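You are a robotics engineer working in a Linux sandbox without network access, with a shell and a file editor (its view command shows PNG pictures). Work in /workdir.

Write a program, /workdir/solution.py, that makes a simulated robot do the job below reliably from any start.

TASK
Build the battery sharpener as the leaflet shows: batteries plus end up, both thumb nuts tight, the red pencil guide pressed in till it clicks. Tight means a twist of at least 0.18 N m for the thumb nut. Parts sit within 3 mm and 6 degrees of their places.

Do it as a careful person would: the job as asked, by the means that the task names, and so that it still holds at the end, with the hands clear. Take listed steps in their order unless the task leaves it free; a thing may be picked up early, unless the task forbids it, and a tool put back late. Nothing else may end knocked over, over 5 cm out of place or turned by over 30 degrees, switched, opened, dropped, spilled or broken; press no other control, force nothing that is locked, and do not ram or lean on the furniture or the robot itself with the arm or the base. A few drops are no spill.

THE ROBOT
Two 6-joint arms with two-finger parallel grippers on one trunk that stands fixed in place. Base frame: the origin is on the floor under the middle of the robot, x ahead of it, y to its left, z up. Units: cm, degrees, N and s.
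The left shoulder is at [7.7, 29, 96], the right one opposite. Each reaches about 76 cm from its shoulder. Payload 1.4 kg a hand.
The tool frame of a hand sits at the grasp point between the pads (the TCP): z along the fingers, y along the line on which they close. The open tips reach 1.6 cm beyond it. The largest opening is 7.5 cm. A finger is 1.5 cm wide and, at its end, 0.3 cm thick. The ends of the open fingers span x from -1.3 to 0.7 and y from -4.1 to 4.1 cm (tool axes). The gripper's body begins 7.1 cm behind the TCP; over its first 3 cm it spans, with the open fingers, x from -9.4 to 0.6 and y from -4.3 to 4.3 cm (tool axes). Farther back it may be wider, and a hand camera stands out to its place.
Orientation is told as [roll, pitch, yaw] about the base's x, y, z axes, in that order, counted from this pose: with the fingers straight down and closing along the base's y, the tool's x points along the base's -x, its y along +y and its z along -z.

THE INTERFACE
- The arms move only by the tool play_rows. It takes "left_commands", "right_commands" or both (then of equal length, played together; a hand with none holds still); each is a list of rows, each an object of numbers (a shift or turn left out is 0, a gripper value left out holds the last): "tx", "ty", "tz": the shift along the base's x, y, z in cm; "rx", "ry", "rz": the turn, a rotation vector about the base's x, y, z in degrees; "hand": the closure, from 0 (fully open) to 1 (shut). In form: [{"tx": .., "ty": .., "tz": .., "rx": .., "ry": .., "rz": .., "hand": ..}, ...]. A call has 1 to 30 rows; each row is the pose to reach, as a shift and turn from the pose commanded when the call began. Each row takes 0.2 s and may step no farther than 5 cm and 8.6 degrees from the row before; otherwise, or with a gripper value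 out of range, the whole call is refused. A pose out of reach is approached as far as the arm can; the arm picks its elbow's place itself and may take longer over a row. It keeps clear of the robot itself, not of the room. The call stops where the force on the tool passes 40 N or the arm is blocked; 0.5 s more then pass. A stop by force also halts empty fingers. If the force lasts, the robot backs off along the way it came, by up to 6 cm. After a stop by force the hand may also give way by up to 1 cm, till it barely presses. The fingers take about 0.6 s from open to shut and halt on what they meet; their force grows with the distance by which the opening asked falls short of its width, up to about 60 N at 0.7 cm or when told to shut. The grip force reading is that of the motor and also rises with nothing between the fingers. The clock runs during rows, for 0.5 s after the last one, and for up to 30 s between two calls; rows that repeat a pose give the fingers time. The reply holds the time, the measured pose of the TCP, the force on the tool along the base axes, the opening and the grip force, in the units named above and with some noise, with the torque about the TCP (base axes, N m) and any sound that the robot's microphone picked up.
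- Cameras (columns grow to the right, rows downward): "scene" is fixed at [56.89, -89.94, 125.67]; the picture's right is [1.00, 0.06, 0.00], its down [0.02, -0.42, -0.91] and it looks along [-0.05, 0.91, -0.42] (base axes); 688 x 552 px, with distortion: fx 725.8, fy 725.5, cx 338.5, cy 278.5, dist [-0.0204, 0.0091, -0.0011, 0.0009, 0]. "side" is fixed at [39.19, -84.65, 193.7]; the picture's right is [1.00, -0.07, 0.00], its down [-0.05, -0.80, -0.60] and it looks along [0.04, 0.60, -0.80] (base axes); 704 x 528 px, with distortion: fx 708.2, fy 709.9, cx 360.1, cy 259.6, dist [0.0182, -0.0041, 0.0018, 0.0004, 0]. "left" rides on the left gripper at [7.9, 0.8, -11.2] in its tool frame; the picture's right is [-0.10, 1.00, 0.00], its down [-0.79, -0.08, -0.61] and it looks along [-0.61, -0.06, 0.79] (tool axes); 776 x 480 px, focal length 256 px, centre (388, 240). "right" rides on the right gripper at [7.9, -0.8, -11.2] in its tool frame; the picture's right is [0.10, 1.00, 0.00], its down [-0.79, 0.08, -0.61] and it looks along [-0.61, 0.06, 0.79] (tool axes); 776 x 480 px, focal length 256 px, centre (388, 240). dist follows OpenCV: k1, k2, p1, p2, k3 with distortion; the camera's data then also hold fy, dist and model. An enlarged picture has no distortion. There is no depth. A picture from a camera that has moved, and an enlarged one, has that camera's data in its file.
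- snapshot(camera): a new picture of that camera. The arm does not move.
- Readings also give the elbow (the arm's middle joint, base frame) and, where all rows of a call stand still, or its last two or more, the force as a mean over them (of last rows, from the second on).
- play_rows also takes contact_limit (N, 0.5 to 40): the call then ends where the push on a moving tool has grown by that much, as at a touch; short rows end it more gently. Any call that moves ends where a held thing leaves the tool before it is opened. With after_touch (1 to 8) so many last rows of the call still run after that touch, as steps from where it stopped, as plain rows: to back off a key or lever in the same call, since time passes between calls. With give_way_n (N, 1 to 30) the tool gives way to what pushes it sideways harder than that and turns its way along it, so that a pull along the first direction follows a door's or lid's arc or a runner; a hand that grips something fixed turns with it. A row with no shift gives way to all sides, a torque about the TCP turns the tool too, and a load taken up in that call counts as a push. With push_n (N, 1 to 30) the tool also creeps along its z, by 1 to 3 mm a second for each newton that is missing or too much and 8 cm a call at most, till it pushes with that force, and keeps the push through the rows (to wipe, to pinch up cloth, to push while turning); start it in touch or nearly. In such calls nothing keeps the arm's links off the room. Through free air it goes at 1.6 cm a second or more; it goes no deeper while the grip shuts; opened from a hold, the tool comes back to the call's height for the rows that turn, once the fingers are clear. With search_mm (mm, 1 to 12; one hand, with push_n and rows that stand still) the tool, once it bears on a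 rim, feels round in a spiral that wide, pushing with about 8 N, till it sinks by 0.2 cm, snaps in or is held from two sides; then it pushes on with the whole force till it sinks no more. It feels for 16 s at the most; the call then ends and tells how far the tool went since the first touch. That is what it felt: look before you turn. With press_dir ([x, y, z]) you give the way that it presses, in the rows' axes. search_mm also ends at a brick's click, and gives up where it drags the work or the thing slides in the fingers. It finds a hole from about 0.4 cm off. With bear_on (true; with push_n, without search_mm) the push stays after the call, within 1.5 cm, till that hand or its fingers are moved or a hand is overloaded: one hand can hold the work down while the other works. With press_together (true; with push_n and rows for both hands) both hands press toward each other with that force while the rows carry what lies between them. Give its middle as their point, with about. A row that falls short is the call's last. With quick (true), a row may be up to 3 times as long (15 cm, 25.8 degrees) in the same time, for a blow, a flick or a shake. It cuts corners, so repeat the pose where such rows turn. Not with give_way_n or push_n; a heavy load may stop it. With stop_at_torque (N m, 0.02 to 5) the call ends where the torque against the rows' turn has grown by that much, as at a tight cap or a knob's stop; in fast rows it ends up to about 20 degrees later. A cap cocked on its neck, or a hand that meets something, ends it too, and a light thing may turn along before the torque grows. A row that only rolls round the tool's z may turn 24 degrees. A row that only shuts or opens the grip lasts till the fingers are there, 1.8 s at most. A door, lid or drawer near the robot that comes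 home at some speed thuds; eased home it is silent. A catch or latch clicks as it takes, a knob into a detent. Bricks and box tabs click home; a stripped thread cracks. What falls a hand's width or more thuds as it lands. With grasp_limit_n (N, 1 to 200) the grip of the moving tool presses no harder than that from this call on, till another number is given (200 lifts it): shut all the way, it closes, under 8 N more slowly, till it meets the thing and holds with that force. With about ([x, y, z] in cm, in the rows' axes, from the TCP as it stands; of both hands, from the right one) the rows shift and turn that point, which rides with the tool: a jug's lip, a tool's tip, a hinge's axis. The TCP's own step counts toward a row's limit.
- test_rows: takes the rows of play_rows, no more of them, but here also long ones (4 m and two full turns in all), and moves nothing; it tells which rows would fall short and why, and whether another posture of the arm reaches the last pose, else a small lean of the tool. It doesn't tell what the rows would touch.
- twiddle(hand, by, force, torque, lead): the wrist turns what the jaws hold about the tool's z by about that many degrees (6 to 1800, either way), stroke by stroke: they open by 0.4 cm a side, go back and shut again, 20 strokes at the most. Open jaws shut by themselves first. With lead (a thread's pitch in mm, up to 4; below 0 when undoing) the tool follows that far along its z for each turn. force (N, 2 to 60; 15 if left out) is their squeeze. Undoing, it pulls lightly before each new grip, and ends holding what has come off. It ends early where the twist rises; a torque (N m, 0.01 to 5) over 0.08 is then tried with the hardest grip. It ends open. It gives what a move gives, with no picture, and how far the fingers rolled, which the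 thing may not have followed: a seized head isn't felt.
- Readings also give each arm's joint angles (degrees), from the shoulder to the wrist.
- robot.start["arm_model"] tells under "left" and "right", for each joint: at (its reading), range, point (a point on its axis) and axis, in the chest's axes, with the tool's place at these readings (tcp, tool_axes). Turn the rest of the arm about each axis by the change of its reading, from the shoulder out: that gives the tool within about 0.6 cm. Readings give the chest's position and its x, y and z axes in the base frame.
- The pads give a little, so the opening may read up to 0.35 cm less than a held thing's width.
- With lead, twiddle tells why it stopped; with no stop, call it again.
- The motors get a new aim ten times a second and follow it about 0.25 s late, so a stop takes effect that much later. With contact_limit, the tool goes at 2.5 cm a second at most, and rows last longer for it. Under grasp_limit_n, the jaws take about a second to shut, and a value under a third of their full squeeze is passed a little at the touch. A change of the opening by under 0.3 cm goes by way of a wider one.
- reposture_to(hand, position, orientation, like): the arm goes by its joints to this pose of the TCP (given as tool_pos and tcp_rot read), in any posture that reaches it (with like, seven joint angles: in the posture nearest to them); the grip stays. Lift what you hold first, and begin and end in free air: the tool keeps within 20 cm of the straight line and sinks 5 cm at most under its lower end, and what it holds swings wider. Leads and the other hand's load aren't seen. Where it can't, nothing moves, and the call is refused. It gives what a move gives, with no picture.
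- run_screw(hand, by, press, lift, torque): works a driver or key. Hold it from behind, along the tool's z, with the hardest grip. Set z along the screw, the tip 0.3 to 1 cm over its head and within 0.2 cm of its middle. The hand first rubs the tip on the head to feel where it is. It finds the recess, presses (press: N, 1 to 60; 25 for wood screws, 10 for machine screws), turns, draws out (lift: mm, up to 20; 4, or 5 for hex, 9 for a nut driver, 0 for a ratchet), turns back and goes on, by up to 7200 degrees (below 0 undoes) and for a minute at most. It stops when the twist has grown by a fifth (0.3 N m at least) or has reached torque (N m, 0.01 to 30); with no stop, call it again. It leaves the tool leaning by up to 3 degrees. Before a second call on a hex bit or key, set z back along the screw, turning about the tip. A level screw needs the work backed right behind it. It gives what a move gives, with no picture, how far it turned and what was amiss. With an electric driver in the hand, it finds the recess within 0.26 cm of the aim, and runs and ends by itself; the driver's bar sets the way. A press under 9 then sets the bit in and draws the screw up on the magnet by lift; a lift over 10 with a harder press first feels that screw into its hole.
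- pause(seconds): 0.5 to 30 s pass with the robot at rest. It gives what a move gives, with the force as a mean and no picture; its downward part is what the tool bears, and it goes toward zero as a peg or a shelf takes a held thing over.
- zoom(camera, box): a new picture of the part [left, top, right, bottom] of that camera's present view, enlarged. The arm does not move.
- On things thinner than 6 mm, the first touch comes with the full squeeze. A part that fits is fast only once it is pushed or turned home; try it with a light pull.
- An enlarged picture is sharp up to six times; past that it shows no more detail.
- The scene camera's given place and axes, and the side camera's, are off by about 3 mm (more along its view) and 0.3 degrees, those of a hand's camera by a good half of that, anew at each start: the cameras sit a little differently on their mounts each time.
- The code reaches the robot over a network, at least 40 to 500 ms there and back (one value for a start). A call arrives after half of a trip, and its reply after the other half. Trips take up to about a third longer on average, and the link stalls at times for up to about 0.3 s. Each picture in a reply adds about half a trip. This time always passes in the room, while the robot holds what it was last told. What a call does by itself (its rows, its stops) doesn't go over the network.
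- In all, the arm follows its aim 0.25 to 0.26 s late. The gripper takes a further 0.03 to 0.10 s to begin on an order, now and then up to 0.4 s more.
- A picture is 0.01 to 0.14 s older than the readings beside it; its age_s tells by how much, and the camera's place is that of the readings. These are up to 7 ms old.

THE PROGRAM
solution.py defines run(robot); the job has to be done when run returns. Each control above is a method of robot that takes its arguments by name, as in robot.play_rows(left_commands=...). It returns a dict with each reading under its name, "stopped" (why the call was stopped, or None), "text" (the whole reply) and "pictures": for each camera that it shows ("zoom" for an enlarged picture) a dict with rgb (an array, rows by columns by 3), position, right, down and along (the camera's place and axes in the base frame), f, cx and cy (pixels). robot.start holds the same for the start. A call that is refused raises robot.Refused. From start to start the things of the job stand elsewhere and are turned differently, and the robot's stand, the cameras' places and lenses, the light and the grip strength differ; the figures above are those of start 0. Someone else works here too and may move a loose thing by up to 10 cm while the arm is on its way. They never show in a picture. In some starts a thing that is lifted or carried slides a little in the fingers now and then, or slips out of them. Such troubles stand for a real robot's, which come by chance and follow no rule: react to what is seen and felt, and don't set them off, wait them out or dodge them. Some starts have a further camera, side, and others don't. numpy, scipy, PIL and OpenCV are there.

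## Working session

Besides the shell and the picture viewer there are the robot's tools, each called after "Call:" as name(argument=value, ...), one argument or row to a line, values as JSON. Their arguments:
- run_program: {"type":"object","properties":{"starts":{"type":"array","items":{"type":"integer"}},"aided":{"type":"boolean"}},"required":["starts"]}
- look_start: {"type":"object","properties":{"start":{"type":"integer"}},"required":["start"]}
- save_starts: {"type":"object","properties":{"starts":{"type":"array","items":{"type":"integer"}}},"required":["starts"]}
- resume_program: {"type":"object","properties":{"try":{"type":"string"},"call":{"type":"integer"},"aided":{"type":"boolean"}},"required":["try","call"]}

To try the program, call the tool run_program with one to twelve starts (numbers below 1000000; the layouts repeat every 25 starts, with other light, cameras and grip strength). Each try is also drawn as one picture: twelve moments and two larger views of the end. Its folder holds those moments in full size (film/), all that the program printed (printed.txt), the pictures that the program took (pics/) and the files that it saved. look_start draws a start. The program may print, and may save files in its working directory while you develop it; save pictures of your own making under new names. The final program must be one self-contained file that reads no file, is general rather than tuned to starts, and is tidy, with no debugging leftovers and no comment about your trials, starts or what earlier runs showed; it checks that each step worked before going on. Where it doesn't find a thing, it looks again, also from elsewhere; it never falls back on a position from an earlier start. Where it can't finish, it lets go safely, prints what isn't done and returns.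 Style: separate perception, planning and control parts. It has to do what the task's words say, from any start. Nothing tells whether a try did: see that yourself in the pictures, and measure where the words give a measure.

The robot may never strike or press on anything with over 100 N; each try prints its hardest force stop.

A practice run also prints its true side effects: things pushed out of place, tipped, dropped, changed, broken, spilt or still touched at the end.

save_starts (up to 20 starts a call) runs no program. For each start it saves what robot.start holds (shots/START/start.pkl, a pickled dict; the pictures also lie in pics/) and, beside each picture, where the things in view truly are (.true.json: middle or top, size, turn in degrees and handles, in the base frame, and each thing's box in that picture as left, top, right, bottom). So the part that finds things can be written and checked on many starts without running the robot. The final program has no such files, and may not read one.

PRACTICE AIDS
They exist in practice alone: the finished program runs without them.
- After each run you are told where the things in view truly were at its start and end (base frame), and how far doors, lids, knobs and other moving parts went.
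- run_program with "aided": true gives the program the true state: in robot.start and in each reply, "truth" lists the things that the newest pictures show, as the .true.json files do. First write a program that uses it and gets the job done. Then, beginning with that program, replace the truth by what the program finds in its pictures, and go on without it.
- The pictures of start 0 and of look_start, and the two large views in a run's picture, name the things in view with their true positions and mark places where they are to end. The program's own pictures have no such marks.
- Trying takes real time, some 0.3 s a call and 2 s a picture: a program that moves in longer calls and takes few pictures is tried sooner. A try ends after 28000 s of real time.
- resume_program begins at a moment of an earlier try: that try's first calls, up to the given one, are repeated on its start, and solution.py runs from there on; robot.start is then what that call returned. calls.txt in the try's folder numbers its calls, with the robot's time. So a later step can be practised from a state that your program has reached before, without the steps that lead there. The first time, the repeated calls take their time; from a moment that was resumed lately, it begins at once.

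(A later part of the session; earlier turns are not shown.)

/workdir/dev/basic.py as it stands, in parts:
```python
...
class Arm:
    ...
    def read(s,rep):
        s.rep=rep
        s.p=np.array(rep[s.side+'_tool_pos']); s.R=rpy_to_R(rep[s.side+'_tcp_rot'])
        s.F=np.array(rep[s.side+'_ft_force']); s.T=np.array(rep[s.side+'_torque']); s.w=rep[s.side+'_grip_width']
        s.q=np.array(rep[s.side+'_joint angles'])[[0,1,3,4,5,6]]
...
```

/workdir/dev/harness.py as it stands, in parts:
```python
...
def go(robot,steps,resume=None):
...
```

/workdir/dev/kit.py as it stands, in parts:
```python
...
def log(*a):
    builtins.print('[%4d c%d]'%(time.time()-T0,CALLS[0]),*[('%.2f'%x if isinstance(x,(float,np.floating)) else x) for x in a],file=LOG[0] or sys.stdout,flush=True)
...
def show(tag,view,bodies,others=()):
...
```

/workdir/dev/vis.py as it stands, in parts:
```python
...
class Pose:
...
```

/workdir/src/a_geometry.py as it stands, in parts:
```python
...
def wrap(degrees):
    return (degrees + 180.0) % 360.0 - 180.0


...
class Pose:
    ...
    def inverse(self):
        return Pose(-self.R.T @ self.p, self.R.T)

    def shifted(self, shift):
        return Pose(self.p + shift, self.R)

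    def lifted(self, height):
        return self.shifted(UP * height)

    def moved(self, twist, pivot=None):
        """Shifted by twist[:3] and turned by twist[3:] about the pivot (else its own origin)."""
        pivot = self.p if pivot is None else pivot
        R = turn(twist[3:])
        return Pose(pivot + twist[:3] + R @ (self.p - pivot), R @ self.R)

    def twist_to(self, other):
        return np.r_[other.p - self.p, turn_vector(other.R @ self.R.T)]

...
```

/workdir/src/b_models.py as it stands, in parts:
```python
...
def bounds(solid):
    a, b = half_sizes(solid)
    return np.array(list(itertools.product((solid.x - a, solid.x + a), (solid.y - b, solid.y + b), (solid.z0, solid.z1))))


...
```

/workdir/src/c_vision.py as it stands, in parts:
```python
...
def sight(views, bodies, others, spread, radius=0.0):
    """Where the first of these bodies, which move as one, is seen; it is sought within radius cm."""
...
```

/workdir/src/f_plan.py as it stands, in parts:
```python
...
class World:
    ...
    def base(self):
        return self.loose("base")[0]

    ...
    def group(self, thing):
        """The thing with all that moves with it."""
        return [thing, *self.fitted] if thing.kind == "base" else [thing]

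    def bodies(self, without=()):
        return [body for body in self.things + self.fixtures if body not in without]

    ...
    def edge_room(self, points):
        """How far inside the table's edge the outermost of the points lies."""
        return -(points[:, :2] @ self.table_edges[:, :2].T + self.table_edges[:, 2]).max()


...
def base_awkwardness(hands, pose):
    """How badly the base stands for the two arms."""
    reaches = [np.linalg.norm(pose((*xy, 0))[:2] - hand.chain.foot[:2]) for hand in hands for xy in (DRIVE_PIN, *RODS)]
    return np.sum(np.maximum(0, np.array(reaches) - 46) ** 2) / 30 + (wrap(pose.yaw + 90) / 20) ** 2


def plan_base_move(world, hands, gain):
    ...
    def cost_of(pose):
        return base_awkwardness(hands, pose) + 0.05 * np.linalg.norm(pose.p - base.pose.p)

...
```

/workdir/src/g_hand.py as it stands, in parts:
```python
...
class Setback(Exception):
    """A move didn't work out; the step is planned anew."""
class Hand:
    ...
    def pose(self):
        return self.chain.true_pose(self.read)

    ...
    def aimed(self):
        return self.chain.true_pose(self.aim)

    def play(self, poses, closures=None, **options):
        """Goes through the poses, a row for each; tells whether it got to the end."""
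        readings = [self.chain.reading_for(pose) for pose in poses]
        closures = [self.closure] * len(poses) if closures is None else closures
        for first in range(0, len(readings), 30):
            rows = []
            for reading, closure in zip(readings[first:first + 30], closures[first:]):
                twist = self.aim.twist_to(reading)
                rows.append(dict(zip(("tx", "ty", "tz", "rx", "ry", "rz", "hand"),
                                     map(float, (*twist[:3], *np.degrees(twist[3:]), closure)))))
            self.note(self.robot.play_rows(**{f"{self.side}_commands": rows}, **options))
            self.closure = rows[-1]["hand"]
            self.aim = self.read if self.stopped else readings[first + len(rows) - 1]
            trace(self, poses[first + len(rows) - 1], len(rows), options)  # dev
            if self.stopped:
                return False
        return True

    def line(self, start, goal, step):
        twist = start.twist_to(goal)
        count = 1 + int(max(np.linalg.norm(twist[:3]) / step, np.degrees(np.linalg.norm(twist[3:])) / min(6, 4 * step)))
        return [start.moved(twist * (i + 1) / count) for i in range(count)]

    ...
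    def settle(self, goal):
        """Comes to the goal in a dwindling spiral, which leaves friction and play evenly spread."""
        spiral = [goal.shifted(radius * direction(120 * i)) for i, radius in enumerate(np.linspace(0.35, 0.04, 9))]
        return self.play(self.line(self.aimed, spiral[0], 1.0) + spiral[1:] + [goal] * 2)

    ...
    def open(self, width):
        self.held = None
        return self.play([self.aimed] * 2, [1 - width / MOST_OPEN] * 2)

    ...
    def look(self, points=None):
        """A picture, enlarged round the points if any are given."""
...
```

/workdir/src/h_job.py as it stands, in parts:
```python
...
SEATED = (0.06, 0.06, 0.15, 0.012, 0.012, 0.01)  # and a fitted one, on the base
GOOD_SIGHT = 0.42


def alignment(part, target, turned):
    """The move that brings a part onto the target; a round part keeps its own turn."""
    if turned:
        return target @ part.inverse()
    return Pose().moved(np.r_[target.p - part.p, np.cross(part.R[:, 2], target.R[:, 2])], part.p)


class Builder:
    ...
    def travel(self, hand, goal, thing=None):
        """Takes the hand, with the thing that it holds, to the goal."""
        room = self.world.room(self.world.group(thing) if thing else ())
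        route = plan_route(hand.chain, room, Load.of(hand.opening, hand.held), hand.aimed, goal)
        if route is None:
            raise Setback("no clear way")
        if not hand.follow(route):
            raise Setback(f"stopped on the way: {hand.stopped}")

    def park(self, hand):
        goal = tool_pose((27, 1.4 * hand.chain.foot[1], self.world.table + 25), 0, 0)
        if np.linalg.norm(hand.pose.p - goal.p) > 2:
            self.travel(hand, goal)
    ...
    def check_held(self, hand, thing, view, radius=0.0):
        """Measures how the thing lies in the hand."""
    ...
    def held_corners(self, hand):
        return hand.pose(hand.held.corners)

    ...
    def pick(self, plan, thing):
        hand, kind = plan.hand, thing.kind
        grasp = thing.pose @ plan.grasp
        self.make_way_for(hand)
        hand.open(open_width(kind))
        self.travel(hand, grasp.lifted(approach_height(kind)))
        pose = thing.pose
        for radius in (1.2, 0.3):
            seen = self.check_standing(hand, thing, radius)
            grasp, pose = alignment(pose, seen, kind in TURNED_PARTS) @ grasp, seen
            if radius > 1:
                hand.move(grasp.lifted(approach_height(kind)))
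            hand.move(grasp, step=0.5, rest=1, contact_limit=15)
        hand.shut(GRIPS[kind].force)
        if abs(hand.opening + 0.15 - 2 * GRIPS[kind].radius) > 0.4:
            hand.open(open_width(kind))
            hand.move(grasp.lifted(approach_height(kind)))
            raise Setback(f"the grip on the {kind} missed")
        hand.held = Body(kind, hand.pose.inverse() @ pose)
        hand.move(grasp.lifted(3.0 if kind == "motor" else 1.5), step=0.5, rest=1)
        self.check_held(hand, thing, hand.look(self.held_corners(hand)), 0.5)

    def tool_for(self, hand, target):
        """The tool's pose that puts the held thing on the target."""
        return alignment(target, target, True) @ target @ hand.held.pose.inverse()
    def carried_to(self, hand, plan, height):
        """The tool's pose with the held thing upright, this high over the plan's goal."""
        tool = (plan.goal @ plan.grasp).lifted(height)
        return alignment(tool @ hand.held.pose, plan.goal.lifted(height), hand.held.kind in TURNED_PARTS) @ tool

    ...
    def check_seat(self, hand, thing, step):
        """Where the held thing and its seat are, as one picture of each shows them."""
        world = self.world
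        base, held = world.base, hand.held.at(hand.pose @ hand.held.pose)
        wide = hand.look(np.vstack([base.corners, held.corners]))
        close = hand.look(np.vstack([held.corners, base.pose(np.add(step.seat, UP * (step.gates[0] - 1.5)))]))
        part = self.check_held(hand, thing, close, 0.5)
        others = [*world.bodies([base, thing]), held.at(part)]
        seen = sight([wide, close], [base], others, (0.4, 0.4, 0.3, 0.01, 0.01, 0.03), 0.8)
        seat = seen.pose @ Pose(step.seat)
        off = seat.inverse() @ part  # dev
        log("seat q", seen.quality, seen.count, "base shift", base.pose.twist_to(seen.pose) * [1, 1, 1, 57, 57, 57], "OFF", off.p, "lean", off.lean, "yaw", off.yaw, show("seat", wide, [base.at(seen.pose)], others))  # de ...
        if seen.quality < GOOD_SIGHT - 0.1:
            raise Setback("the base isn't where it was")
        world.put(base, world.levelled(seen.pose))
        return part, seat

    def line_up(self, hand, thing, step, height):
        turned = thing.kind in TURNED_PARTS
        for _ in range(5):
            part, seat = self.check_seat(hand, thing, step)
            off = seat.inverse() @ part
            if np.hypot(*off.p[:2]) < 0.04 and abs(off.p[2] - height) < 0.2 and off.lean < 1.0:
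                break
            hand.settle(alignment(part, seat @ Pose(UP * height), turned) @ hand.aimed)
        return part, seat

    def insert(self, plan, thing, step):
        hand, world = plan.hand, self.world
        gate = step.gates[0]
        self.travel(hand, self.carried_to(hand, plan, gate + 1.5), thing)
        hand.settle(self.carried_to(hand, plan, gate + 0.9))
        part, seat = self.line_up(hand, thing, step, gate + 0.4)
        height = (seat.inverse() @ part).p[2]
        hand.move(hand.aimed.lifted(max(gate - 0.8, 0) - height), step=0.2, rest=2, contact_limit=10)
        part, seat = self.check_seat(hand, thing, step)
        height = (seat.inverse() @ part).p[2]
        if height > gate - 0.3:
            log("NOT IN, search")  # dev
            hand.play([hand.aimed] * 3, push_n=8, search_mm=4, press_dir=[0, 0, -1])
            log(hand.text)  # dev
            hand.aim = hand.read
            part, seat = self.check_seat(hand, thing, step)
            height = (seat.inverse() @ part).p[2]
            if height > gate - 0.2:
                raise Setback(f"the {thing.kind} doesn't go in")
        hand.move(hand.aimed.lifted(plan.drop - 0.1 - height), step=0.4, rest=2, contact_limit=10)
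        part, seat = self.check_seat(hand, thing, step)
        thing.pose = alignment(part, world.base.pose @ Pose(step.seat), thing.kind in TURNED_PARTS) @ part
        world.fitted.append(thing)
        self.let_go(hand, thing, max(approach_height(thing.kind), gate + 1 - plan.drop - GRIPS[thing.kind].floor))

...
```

```bash
cd /workdir; python3 - <<'EOF'
s=open('/workdir/src/g_hand.py').read()
s=s.replace('''            self.aim = self.read if self.stopped else readings[first + len(rows) - 1]
''','''            self.aim = self.aim_after([self.aim, *readings[first:first + 30]])
''').replace('''    def line(self, start''','''    def aim_after(self, readings):
        """The pose that stays commanded after a call that was to pass through these readings."""
        if not self.stopped:
            return readings[-1]
        if "line" not in self.stopped:
            return self.read
        passed = [a.moved(a.twist_to(b) * share) for a, b in zip(readings, readings[1:]) for share in np.linspace(0, 1, 9)]
        return min(passed, key=lambda pose: np.linalg.norm(pose.twist_to(self.read) * (1, 1, 1, 5, 5, 5)))

    def line(self, start''')
open('/workdir/src/g_hand.py','w').write(s)
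s=open('/workdir/src/h_job.py').read()
s=s.replace('''            raise Setback(f"stopped on the way: {hand.stopped}")
''','''            raise Setback(f"stopped on the way: {hand.stopped}")
        if not thing and np.linalg.norm(hand.aim.twist_to(hand.read) * (1, 1, 1, 20, 20, 20)) > 0.5:
            hand.aim = hand.read
            hand.move(goal)
''')
s=s.replace('''        self.check_held(hand, thing, hand.look(self.held_corners(hand)), 0.5)
        hand.move(self.carried_to(hand, plan, 0.6))
        hand.move(self.carried_to(hand, plan, -0.25), step=0.25, rest=1, contact_limit=8)
''','''        part = self.check_held(hand, thing, hand.look(self.held_corners(hand)), 0.5)
        hand.move(alignment(part, plan.goal.lifted(0.7), thing.kind in TURNED_PARTS) @ hand.aimed)
        hand.move(hand.aimed.lifted(-0.9 - max(0, hand.aimed.p[2] - hand.pose.p[2])), step=0.25, rest=1, contact_limit=GENTLE)
''')
s=s.replace("contact_limit=15","contact_limit=GENTLE").replace("contact_limit=10","contact_limit=GENTLE").replace("GOOD_SIGHT = 0.42","GOOD_SIGHT = 0.42\nGENTLE = 20  # N; joint friction alone reads up to about 15")
s=s.replace('''        others = [*world.bodies([base, thing]), held.at(part)]
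        seen = sight([wide, close], [base], others, (0.4, 0.4, 0.3, 0.01, 0.01, 0.03), 0.8)
        seat = seen.pose @ Pose(step.seat)
''','''        frame = [base, *[body for body in world.fitted if body.kind in TURNED_PARTS]]
        others = [*world.bodies([*frame, thing]), held.at(part)]
        seen = sight([wide, close], frame, others, (0.4, 0.4, 0.3, 0.01, 0.01, 0.03), 0.8)
        seat = seen.pose @ Pose(step.seat)
        for mate in [body for body in world.fitted if body.kind == step.mate]:
            move = seen.pose @ base.pose.inverse()
            rest = [body.at(move @ body.pose) for body in world.group(base) if body is not mate]
            guide = sight([close, wide], [mate.at(move @ mate.pose)], [*rest, held.at(part)], SEATED)
            entry = seat(UP * step.gates[0])
            shift = (guide.pose @ (move @ mate.pose).inverse())(entry) - entry
            log("mate q", guide.quality, guide.count, "shift", shift, show("mate", close, [mate.at(guide.pose)], [*rest, held.at(part)]))  # dev
            if guide.quality > GOOD_SIGHT:
                seat = seat.shifted(shift * (1, 1, 0))
''').replace('show("seat", wide, [base.at(seen.pose)], others)','show("seat", wide, [b.at(seen.pose @ base.pose.inverse() @ b.pose) for b in frame], others)')
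s=s.replace("for _ in range(5):\n            part, seat = self.check_seat","for _ in range(5):\n            part, seat = self.check_seat").replace("< 0.04 and","< 0.08 and")
s=s.replace('''        height = (seat.inverse() @ part).p[2]
        hand.move(hand.aimed.lifted(max(gate - 0.8, 0) - height), step=0.2, rest=2, contact_limit=GENTLE)
        part, seat = self.check_seat(hand, thing, step)
        height = (seat.inverse() @ part).p[2]
        if height > gate - 0.3:
            log("NOT IN, search")  # dev
            hand.play([hand.aimed] * 3, push_n=8, search_mm=4, press_dir=[0, 0, -1])
            log(hand.text)  # dev
            hand.aim = hand.read
            part, seat = self.check_seat(hand, thing, step)
            height = (seat.inverse() @ part).p[2]
            if height > gate - 0.2:
                raise Setback(f"the {thing.kind} doesn't go in")
''','''        height = (seat.inverse() @ part).p[2]
        for gate in step.gates:
            if height > gate + 0.8:
                hand.move(hand.aimed.lifted(gate + 0.4 - height), step=0.4, rest=1, contact_limit=GENTLE)
                part, seat = self.line_up(hand, thing, step, gate + 0.4) if thing.kind == "hood" else self.check_seat(hand, thing, step)
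                height = (seat.inverse() @ part).p[2]
            hand.move(hand.aimed.lifted(max(gate - 0.7, 0) - height), step=0.2, rest=2, contact_limit=GENTLE)
            part, seat = self.check_seat(hand, thing, step)
            height = (seat.inverse() @ part).p[2]
            if height > gate - 0.3:
                raise Setback(f"the {thing.kind} doesn't go in")
''')
s=s.replace('''        hand.settle(self.carried_to(hand, plan, gate + 0.9))
''','''        hand.settle((self.carried_to(hand, plan, gate + 0.9) @ hand.pose.inverse()) @ hand.aimed)
''')
open('/workdir/src/h_job.py','w').write(s)
s=open('/workdir/src/f_plan.py').read()
s=s.replace("np.array(reaches) - 46) ** 2) / 30 + (wrap(pose.yaw + 90) / 20) ** 2","np.array(reaches) - 48) ** 2) / 30 + (wrap(pose.yaw + 90) / 20) ** 2")
s=s.replace("        return base_awkwardness(hands, pose) + 0.05 * np.linalg.norm(pose.p - base.pose.p)","        brink = max(0, 9 - world.edge_room(pose(bounds(base.shape.solids[0]))))\n        return base_awkwardness(hands, pose) + 0.05 * np.linalg.norm(pose.p - base.pose.p) + 0.1 * brink ** 2")
open('/workdir/src/f_plan.py','w').write(s)
EOF
cat > solution.py <<'EOF'
import sys;sys.path.insert(0,'/workdir/dev')
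from harness import *
def run(robot): go(robot,range(6,13),'/workdir/runs/008_start3/state_06.pkl')
EOF
tail -2 runs/008_start3/calls.txt
```

```text
254 416.4 s play_rows
255 419.4 s play_rows
```

Call:
resume_program(
  try="008_start3",
  call=255,
  aided=true,
)

```text
start 3: the program ran to its end; ended at 418 s after 18 calls; force stops 0; side effects: bs head is still touched; picture: runs/009_start3/film.png
truly, at the start (base frame, cm): sharpener base middle [51.5, -9.6, 80.0], turned -76.0 degrees; drive gear middle [39.7, 5.0, 75.7], turned -84.0 degrees; idler gear middle [29.5, 6.3, 74.8], turned -66.0 degrees; spacer middle [46.0, 6.5, 75.0], turned -82.0 degrees; spacer middle [48.5, 18.3, 75.0], turned -74.0 degrees; spacer middle [35.0, 23.2, 75.0], turned -91.0 degrees; gear deck middle [61.3, 19.5, 74.9], turned -73.0 degrees; motor middle [48.3, 31.7, 77.8], turned -106.0 degrees; cutter head middle [30.4, -19.5, 77.0], turned -62.0 degrees; shavings cup middle [32.7, -34.0, 76.7], turned -69.0 degrees; ring gear middle [33.6, -45.9, 74.7], turned -79.0 degrees; battery middle [57.2, -24.4, 76.5], turned -121.0 degrees; battery middle [45.0, -23.7, 76.5], turned -123.0 degrees; sharpener hood middle [57.3, -38.8, 79.4], turned -74.0 degrees; thumb nut middle [44.4, -34.9, 74.7], turned -78.0 degrees; thumb nut middle [44.4, -45.3, 74.7], turned -71.0 degrees
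truly, at the end (base frame, cm): sharpener base middle [35.4, -10.2, 80.0], turned -70.0 degrees; drive gear middle [34.2, 6.1, 75.7], turned -83.0 degrees; idler gear middle [27.2, 7.5, 74.8], turned -64.0 degrees; spacer middle [32.1, 2.3, 75.0], turned -128.0 degrees; spacer middle [48.0, -2.8, 74.7], turned 171.0 degrees; spacer middle [35.0, 23.2, 75.0], turned -91.0 degrees; gear deck middle [61.3, 19.5, 74.9], turned -73.0 degrees; motor middle [48.3, 31.7, 77.8], turned -106.0 degrees; cutter head middle [32.0, -1.9, 82.9], turned -40.0 degrees; shavings cup middle [32.7, -34.0, 76.7], turned -69.0 degrees; ring gear middle [33.6, -45.9, 74.7], turned -79.0 degrees; battery middle [57.2, -24.4, 76.5], turned -121.0 degrees; battery middle [45.0, -23.7, 76.5], turned -123.0 degrees; sharpener hood middle [57.3, -38.8, 79.4], turned -74.0 degrees; thumb nut middle [44.4, -34.9, 74.7], turned -78.0 degrees; thumb nut middle [44.4, -45.3, 74.7], turned -71.0 degrees
 "/workdir/src/h_job.py", line 155, in line_up
    part, seat = self.check_seat(hand, thing, step)
                 ~~~~~~~~~~~~~~~^^^^^^^^^^^^^^^^^^^
  File "/workdir/src/h_job.py", line 148, in check_seat
    raise Setback("the base isn't where it was")
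g_hand.Setback: the base isn't where it was
```

```bash
cd /workdir; ls; ls src dev runs; wc -l src/*.py dev/*.py; cat solution.py
```

```text
dev
log.txt
pics
runs
shots
solution.py
src
start0
dev:
__pycache__
basic.py
brief.sh
bundle.py
dims.py
errors.pkl
hand0.py
harness.py
kin.py
kit.py
layouts.py
mont.py
util.py
vis.py

runs:
002_start0
003_start8
004_start9
005_start0
005_start3
005_start9
006_start3
006_start9
007_start3
007_start9
008_start3
008_start9
009_start3

src:
__pycache__
a_geometry.py
b_models.py
c_vision.py
e_chain.py
f_plan.py
g_hand.py
h_job.py
  103 src/a_geometry.py
  213 src/b_models.py
  263 src/c_vision.py
   87 src/e_chain.py
  336 src/f_plan.py
  116 src/g_hand.py
  199 src/h_job.py
   41 dev/basic.py
   76 dev/bundle.py
   55 dev/dims.py
   40 dev/hand0.py
   29 dev/harness.py
   38 dev/kin.py
   47 dev/kit.py
   24 dev/layouts.py
   14 dev/mont.py
   12 dev/util.py
  167 dev/vis.py
 1860 total
import sys;sys.path.insert(0,'/workdir/dev')
from harness import *
def run(robot): go(robot,range(6,13),'/workdir/runs/008_start3/state_06.pkl')
```

```bash
cd /workdir; cat src/a_geometry.py src/b_models.py
```

```text
import functools
import itertools
from collections import namedtuple

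import cv2
import numpy as np
from scipy.spatial import ConvexHull
from scipy.spatial.transform import Rotation

cv2.setNumThreads(1)

# ======================================================================================
# Geometry (cm; degrees where a name says yaw or tilt, else radians)
# ======================================================================================

UP = np.array([0.0, 0.0, 1.0])
FINGERS_DOWN = np.diag([-1.0, 1.0, -1.0])


def turn(vector):
    """Rotation matrix of a rotation vector."""
    return cv2.Rodrigues(np.array(vector, float))[0]


def turn_vector(matrix):
    return Rotation.from_matrix(matrix).as_rotvec()


def unit(vector):
    return np.asarray(vector, float) / (np.linalg.norm(vector) + 1e-12)


def wrap(degrees):
    return (degrees + 180.0) % 360.0 - 180.0


def heading(vector):
    return float(np.degrees(np.arctan2(vector[1], vector[0])))


def direction(yaw):
    return np.array([np.cos(np.radians(yaw)), np.sin(np.radians(yaw)), 0.0])


class Pose:
    """A rigid placement: position p and axes R."""

    def __init__(self, p=(0, 0, 0), R=None):
        self.p = np.array(p, float)
        self.R = np.eye(3) if R is None else np.array(R, float)

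    def __matmul__(self, other):
        return Pose(self.p + self.R @ other.p, self.R @ other.R)

    def __call__(self, points):
        return np.asarray(points) @ self.R.T + self.p

    def inverse(self):
        return Pose(-self.R.T @ self.p, self.R.T)

    def shifted(self, shift):
        return Pose(self.p + shift, self.R)

    def lifted(self, height):
        return self.shifted(UP * height)

    def moved(self, twist, pivot=None):
        """Shifted by twist[:3] and turned by twist[3:] about the pivot (else its own origin)."""
        pivot = self.p if pivot is None else pivot
        R = turn(twist[3:])
        return Pose(pivot + twist[:3] + R @ (self.p - pivot), R @ self.R)

    def twist_to(self, other):
        return np.r_[other.p - self.p, turn_vector(other.R @ self.R.T)]

    @property
    def yaw(self):
        return heading(self.R[:, 0])

    @property
    def lean(self):
        """Degrees between its z axis and the vertical."""
        return float(np.degrees(np.arccos(np.clip(self.R[2, 2], -1, 1))))


def upright(p, yaw=0.0):
    return Pose(p, turn(UP * np.radians(yaw)))


def tool_pose(p, yaw, tilt):
    """Fingers closing level, leaning by tilt from straight down toward the heading yaw."""
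    return Pose(p, turn(UP * np.radians(yaw)) @ turn([0, -np.radians(tilt), 0]) @ FINGERS_DOWN)


def yaw_and_tilt(tool):
    yaw = heading(tool.R[:, 1]) - 90.0
    return wrap(yaw), float(np.degrees(np.arctan2(tool.R[:, 2] @ direction(yaw), -tool.R[2, 2])))


def proper(axes):
    """The rotation matrix nearest to rounded axes (columns)."""
    u, _, vt = np.linalg.svd(np.array(axes, float))
    return u @ vt
from a_geometry import *
# ======================================================================================
# Models: the parts, each with its origin at the middle of its foot, and the gripper
# ======================================================================================

# Solids hide things, are kept clear of, and have a paint.
Tube = namedtuple("Tube", "bore radius z0 z1 paint x y", defaults=(0, 0))
Box = namedtuple("Box", "half_x half_y z0 z1 paint x y", defaults=(0, 0))
# Edges are what a picture shows of a shape.
Rim = namedtuple("Rim", "radius z x y", defaults=(0, 0))
Flanks = namedtuple("Flanks", "radius z0 z1 x y", defaults=(0, 0))
Line = namedtuple("Line", "a b")
Teeth = namedtuple("Teeth", "count root tip root_share tip_share z")
Shape = namedtuple("Shape", "solids edges")


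def frame(half_x, half_y, z):
    corners = [(half_x, half_y), (-half_x, half_y), (-half_x, -half_y), (half_x, -half_y)]
    return [Line((*corners[i - 1], z), (*corners[i], z)) for i in range(4)]


def posts(half_x, half_y, z0, z1):
    return [Line((x, y, z0), (x, y, z1)) for x in (-half_x, half_x) for y in (-half_y, half_y)]


POST, DRIVE_PIN, IDLER_PIN = (-8.2, 0.0), (-4.4, 0.0), (-0.5, 0.0)
RODS = ((2.4, 3.6), (2.4, -3.6))
WELLS = ((6.6, 2.2), (6.6, -2.2))
PINS = ((POST, 4.4), (DRIVE_PIN, 3.3), (IDLER_PIN, 3.2), (RODS[0], 12.1), (RODS[1], 12.1))
DECK_X, MOTOR_X = -2.6, 1.5
COLLAR_X = MOTOR_X - DECK_X

SHAPES = {
    "base": Shape(
        [Box(9.5, 5, 0.3, 1.42, "blue"), Box(9.35, 4.85, 1.42, 1.6, "blue"), Box(9.3, 4.8, 0, 0.3, "black"),
         *[Tube(0, 0.3, 1.6, top, "steel", *xy) for xy, top in PINS],
         *[Tube(1.34, 1.66, 1.6, 3.58, "black", *xy) for xy in WELLS]],
        [*frame(9.45, 4.93, 1.46), *frame(9.5, 5, 0.4),
         *[Flanks(0.295, 1.8, top - (1.3 if top > 10 else 0.3), *xy) for xy, top in PINS],
         *[Rim(0.295, 10.87, *xy) for xy in RODS],
         *[edge for xy in WELLS for edge in (Rim(1.66, 1.63, *xy), Rim(1.63, 3.55, *xy), Rim(1.34, 3.45, *xy),
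                                             Flanks(1.66, 1.65, 3.5, *xy))]]),
    "drive gear": Shape(
        [Tube(0, 2.4, 0, 0.68, "white"), Tube(0, 0.8, 0.68, 2.75, "white"), Tube(0, 0.49, 2.75, 3.5, "white")],
        [Teeth(50, 2.385, 2.6, 0.63, 0.33, 0.68), Rim(0.8, 0.68), Rim(0.8, 1.93), Rim(0.78, 2.74), Flanks(0.8, 0.7, 2.7),
         Flanks(0.49, 2.78, 3.3), Rim(0.49, 2.76)]),
    "idler gear": Shape(
        [Tube(0.33, 1.3, 0, 0.67, "orange"), Tube(0.33, 0.65, 0.67, 1.68, "orange")],
        [Teeth(28, 1.285, 1.5, 0.63, 0.33, 0.67), Rim(0.65, 0.67), Rim(0.63, 1.66), Rim(0.33, 1.68), Flanks(0.65, 0.7, 1.6)]),
    "spacer": Shape(
        [Tube(0.33, 0.7, 0, 2, "black")],
        [Rim(0.7, 0.04), Rim(0.7, 1.95), Rim(0.66, 2), Rim(0.42, 2), Rim(0.335, 1.91), Flanks(0.7, 0.05, 1.95)]),
    "gear deck": Shape(
        [Box(6.4, 4.4, 0, 0.35, "grey"), Tube(1.43, 1.74, 0.35, 1.83, "grey", COLLAR_X)],
        [*frame(6.4, 4.4, 0.35), *frame(6.4, 4.4, 0), Rim(0.85, 0.35, DRIVE_PIN[0] - DECK_X),
         *[Rim(0.35, 0.35, x - DECK_X, y) for x, y in (POST, *RODS)],
         Rim(1.74, 0.35, COLLAR_X), Rim(1.72, 1.8, COLLAR_X), Rim(1.43, 1.71, COLLAR_X), Flanks(1.74, 0.35, 1.75, COLLAR_X)]),
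    "motor": Shape(
        [Tube(0, 0.6, 0, 2.2, "brass"), Tube(0, 1.4, 2.2, 5.65, "steel"), Tube(0, 1.4, 5.65, 6.15, "black"),
         Tube(0, 0.4, 6.15, 6.4, "brass")],
        [Flanks(1.4, 2.35, 6.1), Rim(1.4, 2.27), Rim(1.4, 5.64), Rim(1.37, 6.15), Rim(0.4, 6.4)]),
    "motor block": Shape(
        [Box(2.75, 2.75, 0, 2.8, "wood")],
        [*frame(2.75, 2.75, 2.8), *frame(2.75, 2.75, 0), *posts(2.75, 2.75, 0.1, 2.7)]),
    "cutter head": Shape(
        [Tube(0, 1.3, 0, 1.08, "steel"), Tube(0, 1.1, 1.08, 4.4, "shaded"), Tube(0, 1.3, 4.4, 5.24, "steel"),
         Tube(0.42, 0.8, 5.24, 6, "steel")],
        [Rim(1.3, 0.03), Rim(1.28, 1.06), Flanks(1.3, 0.05, 1.0), Rim(1.3, 4.43), Rim(1.28, 5.22), Flanks(1.3, 4.45, 5.2),
         Rim(0.8, 5.24), Rim(0.78, 5.98), Rim(0.56, 6), Rim(0.415, 5.85), Flanks(0.8, 5.3, 5.95)]),
    "shavings cup": Shape(
        [Tube(2.48, 2.8, 0, 5.38, "smoke"), Tube(1.35, 2.8, 0, 0.3, "smoke")],
        [Rim(2.8, 0.03), Rim(2.78, 5.36), Rim(2.48, 5.36), Flanks(2.8, 0.05, 5.3)]),
    "ring gear": Shape(
        [Tube(1.45, 2.42, 0, 0.65, "black"), Tube(1.45, 2.8, 0.65, 1.4, "black")],
        [Rim(2.8, 0.67), Rim(2.78, 1.38), Flanks(2.8, 0.7, 1.35)]),
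    "battery": Shape(
        [Tube(0, 1.31, 0, 3.33, "green"), Tube(0, 1.31, 3.33, 4.7, "label"), Tube(0, 1.22, 4.7, 4.84, "steel"),
         Tube(0, 0.345, 4.84, 5, "steel")],
        [Rim(1.31, 0.2), Rim(1.31, 3.33), Rim(1.31, 4.67), Rim(1.215, 4.84), Rim(0.345, 5), Rim(0.345, 4.84),
         Flanks(1.31, 0.2, 4.6)]),
    "hood": Shape(
        [Box(9.5, 4.9, 0, 9.04, "blue"), Box(9.5, 5, 9.04, 9.3, "white"), Tube(0.98, 1.78, 9.3, 10.9, "blue", DRIVE_PIN[0])],
        [*frame(9.5, 5, 9.3), *frame(9.5, 5, 9.04), *frame(9.5, 4.9, 0), *posts(9.47, 4.87, 0.2, 8.9),
         *[Rim(0.365, 9.3, *xy) for xy in RODS], Rim(1.78, 9.3, DRIVE_PIN[0]), Rim(1.76, 10.88, DRIVE_PIN[0]),
         Rim(0.975, 10.81, DRIVE_PIN[0]), Flanks(1.78, 9.3, 10.8, DRIVE_PIN[0])]),
    "thumb nut": Shape(
        [Tube(0.33, 0.9, 0, 0.38, "brass"), Tube(0.33, 1.24, 0.38, 1.48, "brass")],
        [Teeth(30, 1.23, 1.3, 0.65, 0.35, 1.48), Teeth(30, 1.23, 1.3, 0.65, 0.35, 0.38), Rim(0.336, 1.48),
         Flanks(1.3, 0.42, 1.44)]),
    "pencil guide": Shape(
        [Tube(0, 0.95, 0, 0.94, "red"), Tube(0.45, 1.4, 0.94, 1.9, "red")],
        [Rim(0.95, 0.05), Flanks(0.95, 0.1, 0.9), Rim(1.4, 0.96), Rim(1.38, 1.88), Rim(0.8, 1.9), Flanks(1.4, 1.0, 1.85)]),
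    "leaflet": Shape([Box(21, 14.85, -0.4, 0, "paper", 0, 14.85)], [Line((-21, 0, 0), (21, 0, 0)), Line((21, 0, 0), (21, 29.7, 0)),
                                                                   Line((21, 29.7, 0), (-21, 29.7, 0)), Line((-21, 29.7, 0), (-21, 0, 0))]),
    "robot's beam": Shape([Box(13.5, 44, 78.5, 85.2, "black", 3.3)], []),
}
LEAFLET_SLANT = Pose(UP * 0.3, turn([np.radians(60), 0, 0]))

# Where a part is gripped: radius, lowest height of the fingertips, squeeze (N), axes to choose from.
Grip = namedtuple("Grip", "radius floor force axes", defaults=(((0, 0),),))
GRIPS = {
    "base": Grip(1.66, 1.95, 60, WELLS),
    "idler gear": Grip(0.65, 0.85, 30),
    "drive gear": Grip(0.8, 1.0, 30),
    "spacer": Grip(0.7, 0.55, 30),
    "gear deck": Grip(1.74, 0.6, 60, ((COLLAR_X, 0),)),
    "cutter head": Grip(1.3, 3.7, 30),
    "motor": Grip(1.4, 4.3, 30),
    "shavings cup": Grip(2.8, 3.4, 25),
    "ring gear": Grip(2.8, 0.6, 30),
    "battery": Grip(1.31, 2.8, 30),
    "hood": Grip(1.78, 9.55, 60, ((DRIVE_PIN[0], 0),)),
    "thumb nut": Grip(1.3, 0.5, 30),
    "pencil guide": Grip(1.4, 1.1, 40),
}
MOST_DROP = {"spacer": 3.5, "gear deck": 1.0}  # how far these may slide down the rods by themselves
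TURNED_PARTS = {"base", "gear deck", "hood", "motor block", "leaflet"}  # the others are round

# The leaflet's steps. A seat is the part's foot on the base; gates are the heights above it at
# which the part meets a pin or a bore on its way down; the mate is the part that leads it there.
Step = namedtuple("Step", "kind seat gates mate")
STEPS = [
    Step("idler gear", (*IDLER_PIN, 1.6), (1.6,), "base"),
    Step("drive gear", (*DRIVE_PIN, 1.6), (1.7,), "base"),
    Step("spacer", (*POST, 1.6), (2.8,), "base"),
    *[Step("spacer", (*rod, 1.6), (10.5,), "base") for rod in RODS],
    Step("gear deck", (DECK_X, 0, 3.6), (8.5, 1.5), "base"),
    Step("cutter head", (*DRIVE_PIN, 4.35), (0.75,), "drive gear"),
    Step("motor", (MOTOR_X, 0, 1.7), (3.7, 1.5), "gear deck"),
    Step("shavings cup", (*DRIVE_PIN, 3.95), (6.4, 1.5), "cutter head"),
    Step("ring gear", (*DRIVE_PIN, 8.68), (1.7, 0.9), "shavings cup"),
    *[Step("battery", (*well, 1.6), (2.0,), "base") for well in WELLS],
    Step("hood", (0, 0, 1.6), (10.5, 6.0, 2.4, 1.5), "base"),
    *[Step("thumb nut", (*rod, 10.9), (1.2,), "base") for rod in RODS],
    Step("pencil guide", (*DRIVE_PIN, 11.56), (0.94,), "hood"),
]


class Body:
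    """A shape at a pose."""

    def __init__(self, kind, pose):
        self.kind, self.pose, self.shape = kind, pose, SHAPES[kind]

    def at(self, pose):
        return Body(self.kind, pose)

    @property
    def corners(self):
        """Corners of the boxes round its solids."""
        return self.pose(np.vstack([bounds(solid) for solid in self.shape.solids]))

    @property
    def height(self):
        return max(solid.z1 for solid in self.shape.solids)


def half_sizes(solid):
    return solid[:2] if isinstance(solid, Box) else (solid.radius, solid.radius)


def bounds(solid):
    a, b = half_sizes(solid)
    return np.array(list(itertools.product((solid.x - a, solid.x + a), (solid.y - b, solid.y + b), (solid.z0, solid.z1))))


@functools.lru_cache(None)
def ball_round(kind):
    corners = Body(kind, Pose()).corners
    middle = (corners.min(0) + corners.max(0)) / 2
    return middle, np.linalg.norm(corners - middle, axis=1).max()


class Convex:
    """A convex piece: its corners, and its faces as rows (normal, offset), positive outside."""

    def __init__(self, corners, faces=None):
        self.corners = np.array(corners, float)
        self.faces = np.unique(ConvexHull(self.corners).equations.round(5), axis=0) if faces is None else faces

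    def at(self, pose, grown=0.0):
        normals = self.faces[:, :3] @ pose.R.T
        return Convex(pose(self.corners), np.c_[normals, self.faces[:, 3] - normals @ pose.p - grown])


def block(xs, ys, zs):
    return Convex(list(itertools.product(xs, ys, zs)))


def prism(radius, zs, x=0.0, y=0.0):
    return Convex([1.04 * radius * direction(a) + (x, y, z) for a in range(15, 360, 30) for z in zs])


def finger(sign, sections):
    """A piece of a finger of the shut gripper, from its sections (z, least x, greatest x, thickness)."""
    return Convex([(x, sign * y, z) for z, back, front, thick in sections for x in (back, front) for y in (0, thick)])


FINGER_SECTIONS = ((1.65, -0.7, 0.55, 0.3), (0.3, -1.9, 0.75, 0.55), (-1.2, -3.4, 0.85, 0.9), (-3.2, -6.0, 1.0, 1.8),
                   (-4.8, -10.0, 1.1, 2.6), (-7.1, -10.0, 1.2, 2.6))
FINGERS = [(sign, finger(sign, FINGER_SECTIONS[a:b])) for sign in (1, -1) for a, b in ((0, 3), (2, 4), (3, 6))]
PALM = [block((-9.4, 0.8), (-4.3, 4.3), (-10.1, -6.4)), prism(3.2, (-23, -10), x=-4.4),
        block((-1.5, 7.5), (-1.0, 1.0), (-14.2, -12.2)), block((7.0, 10.3), (-2.2, 2.2), (-14.2, -10.8))]
PINCH = np.array([-0.1, 0.0, 1.0])  # the place between the fingertips that is set on a part's axis
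MOST_OPEN = 7.5


def finger_pieces(opening):
    return [piece.at(Pose((0, sign * opening / 2, 0))) for sign, piece in FINGERS]


def hull_of(solid):
    return Convex(bounds(solid)) if isinstance(solid, Box) else prism(solid.radius, (solid.z0, solid.z1), solid.x, solid.y)
```

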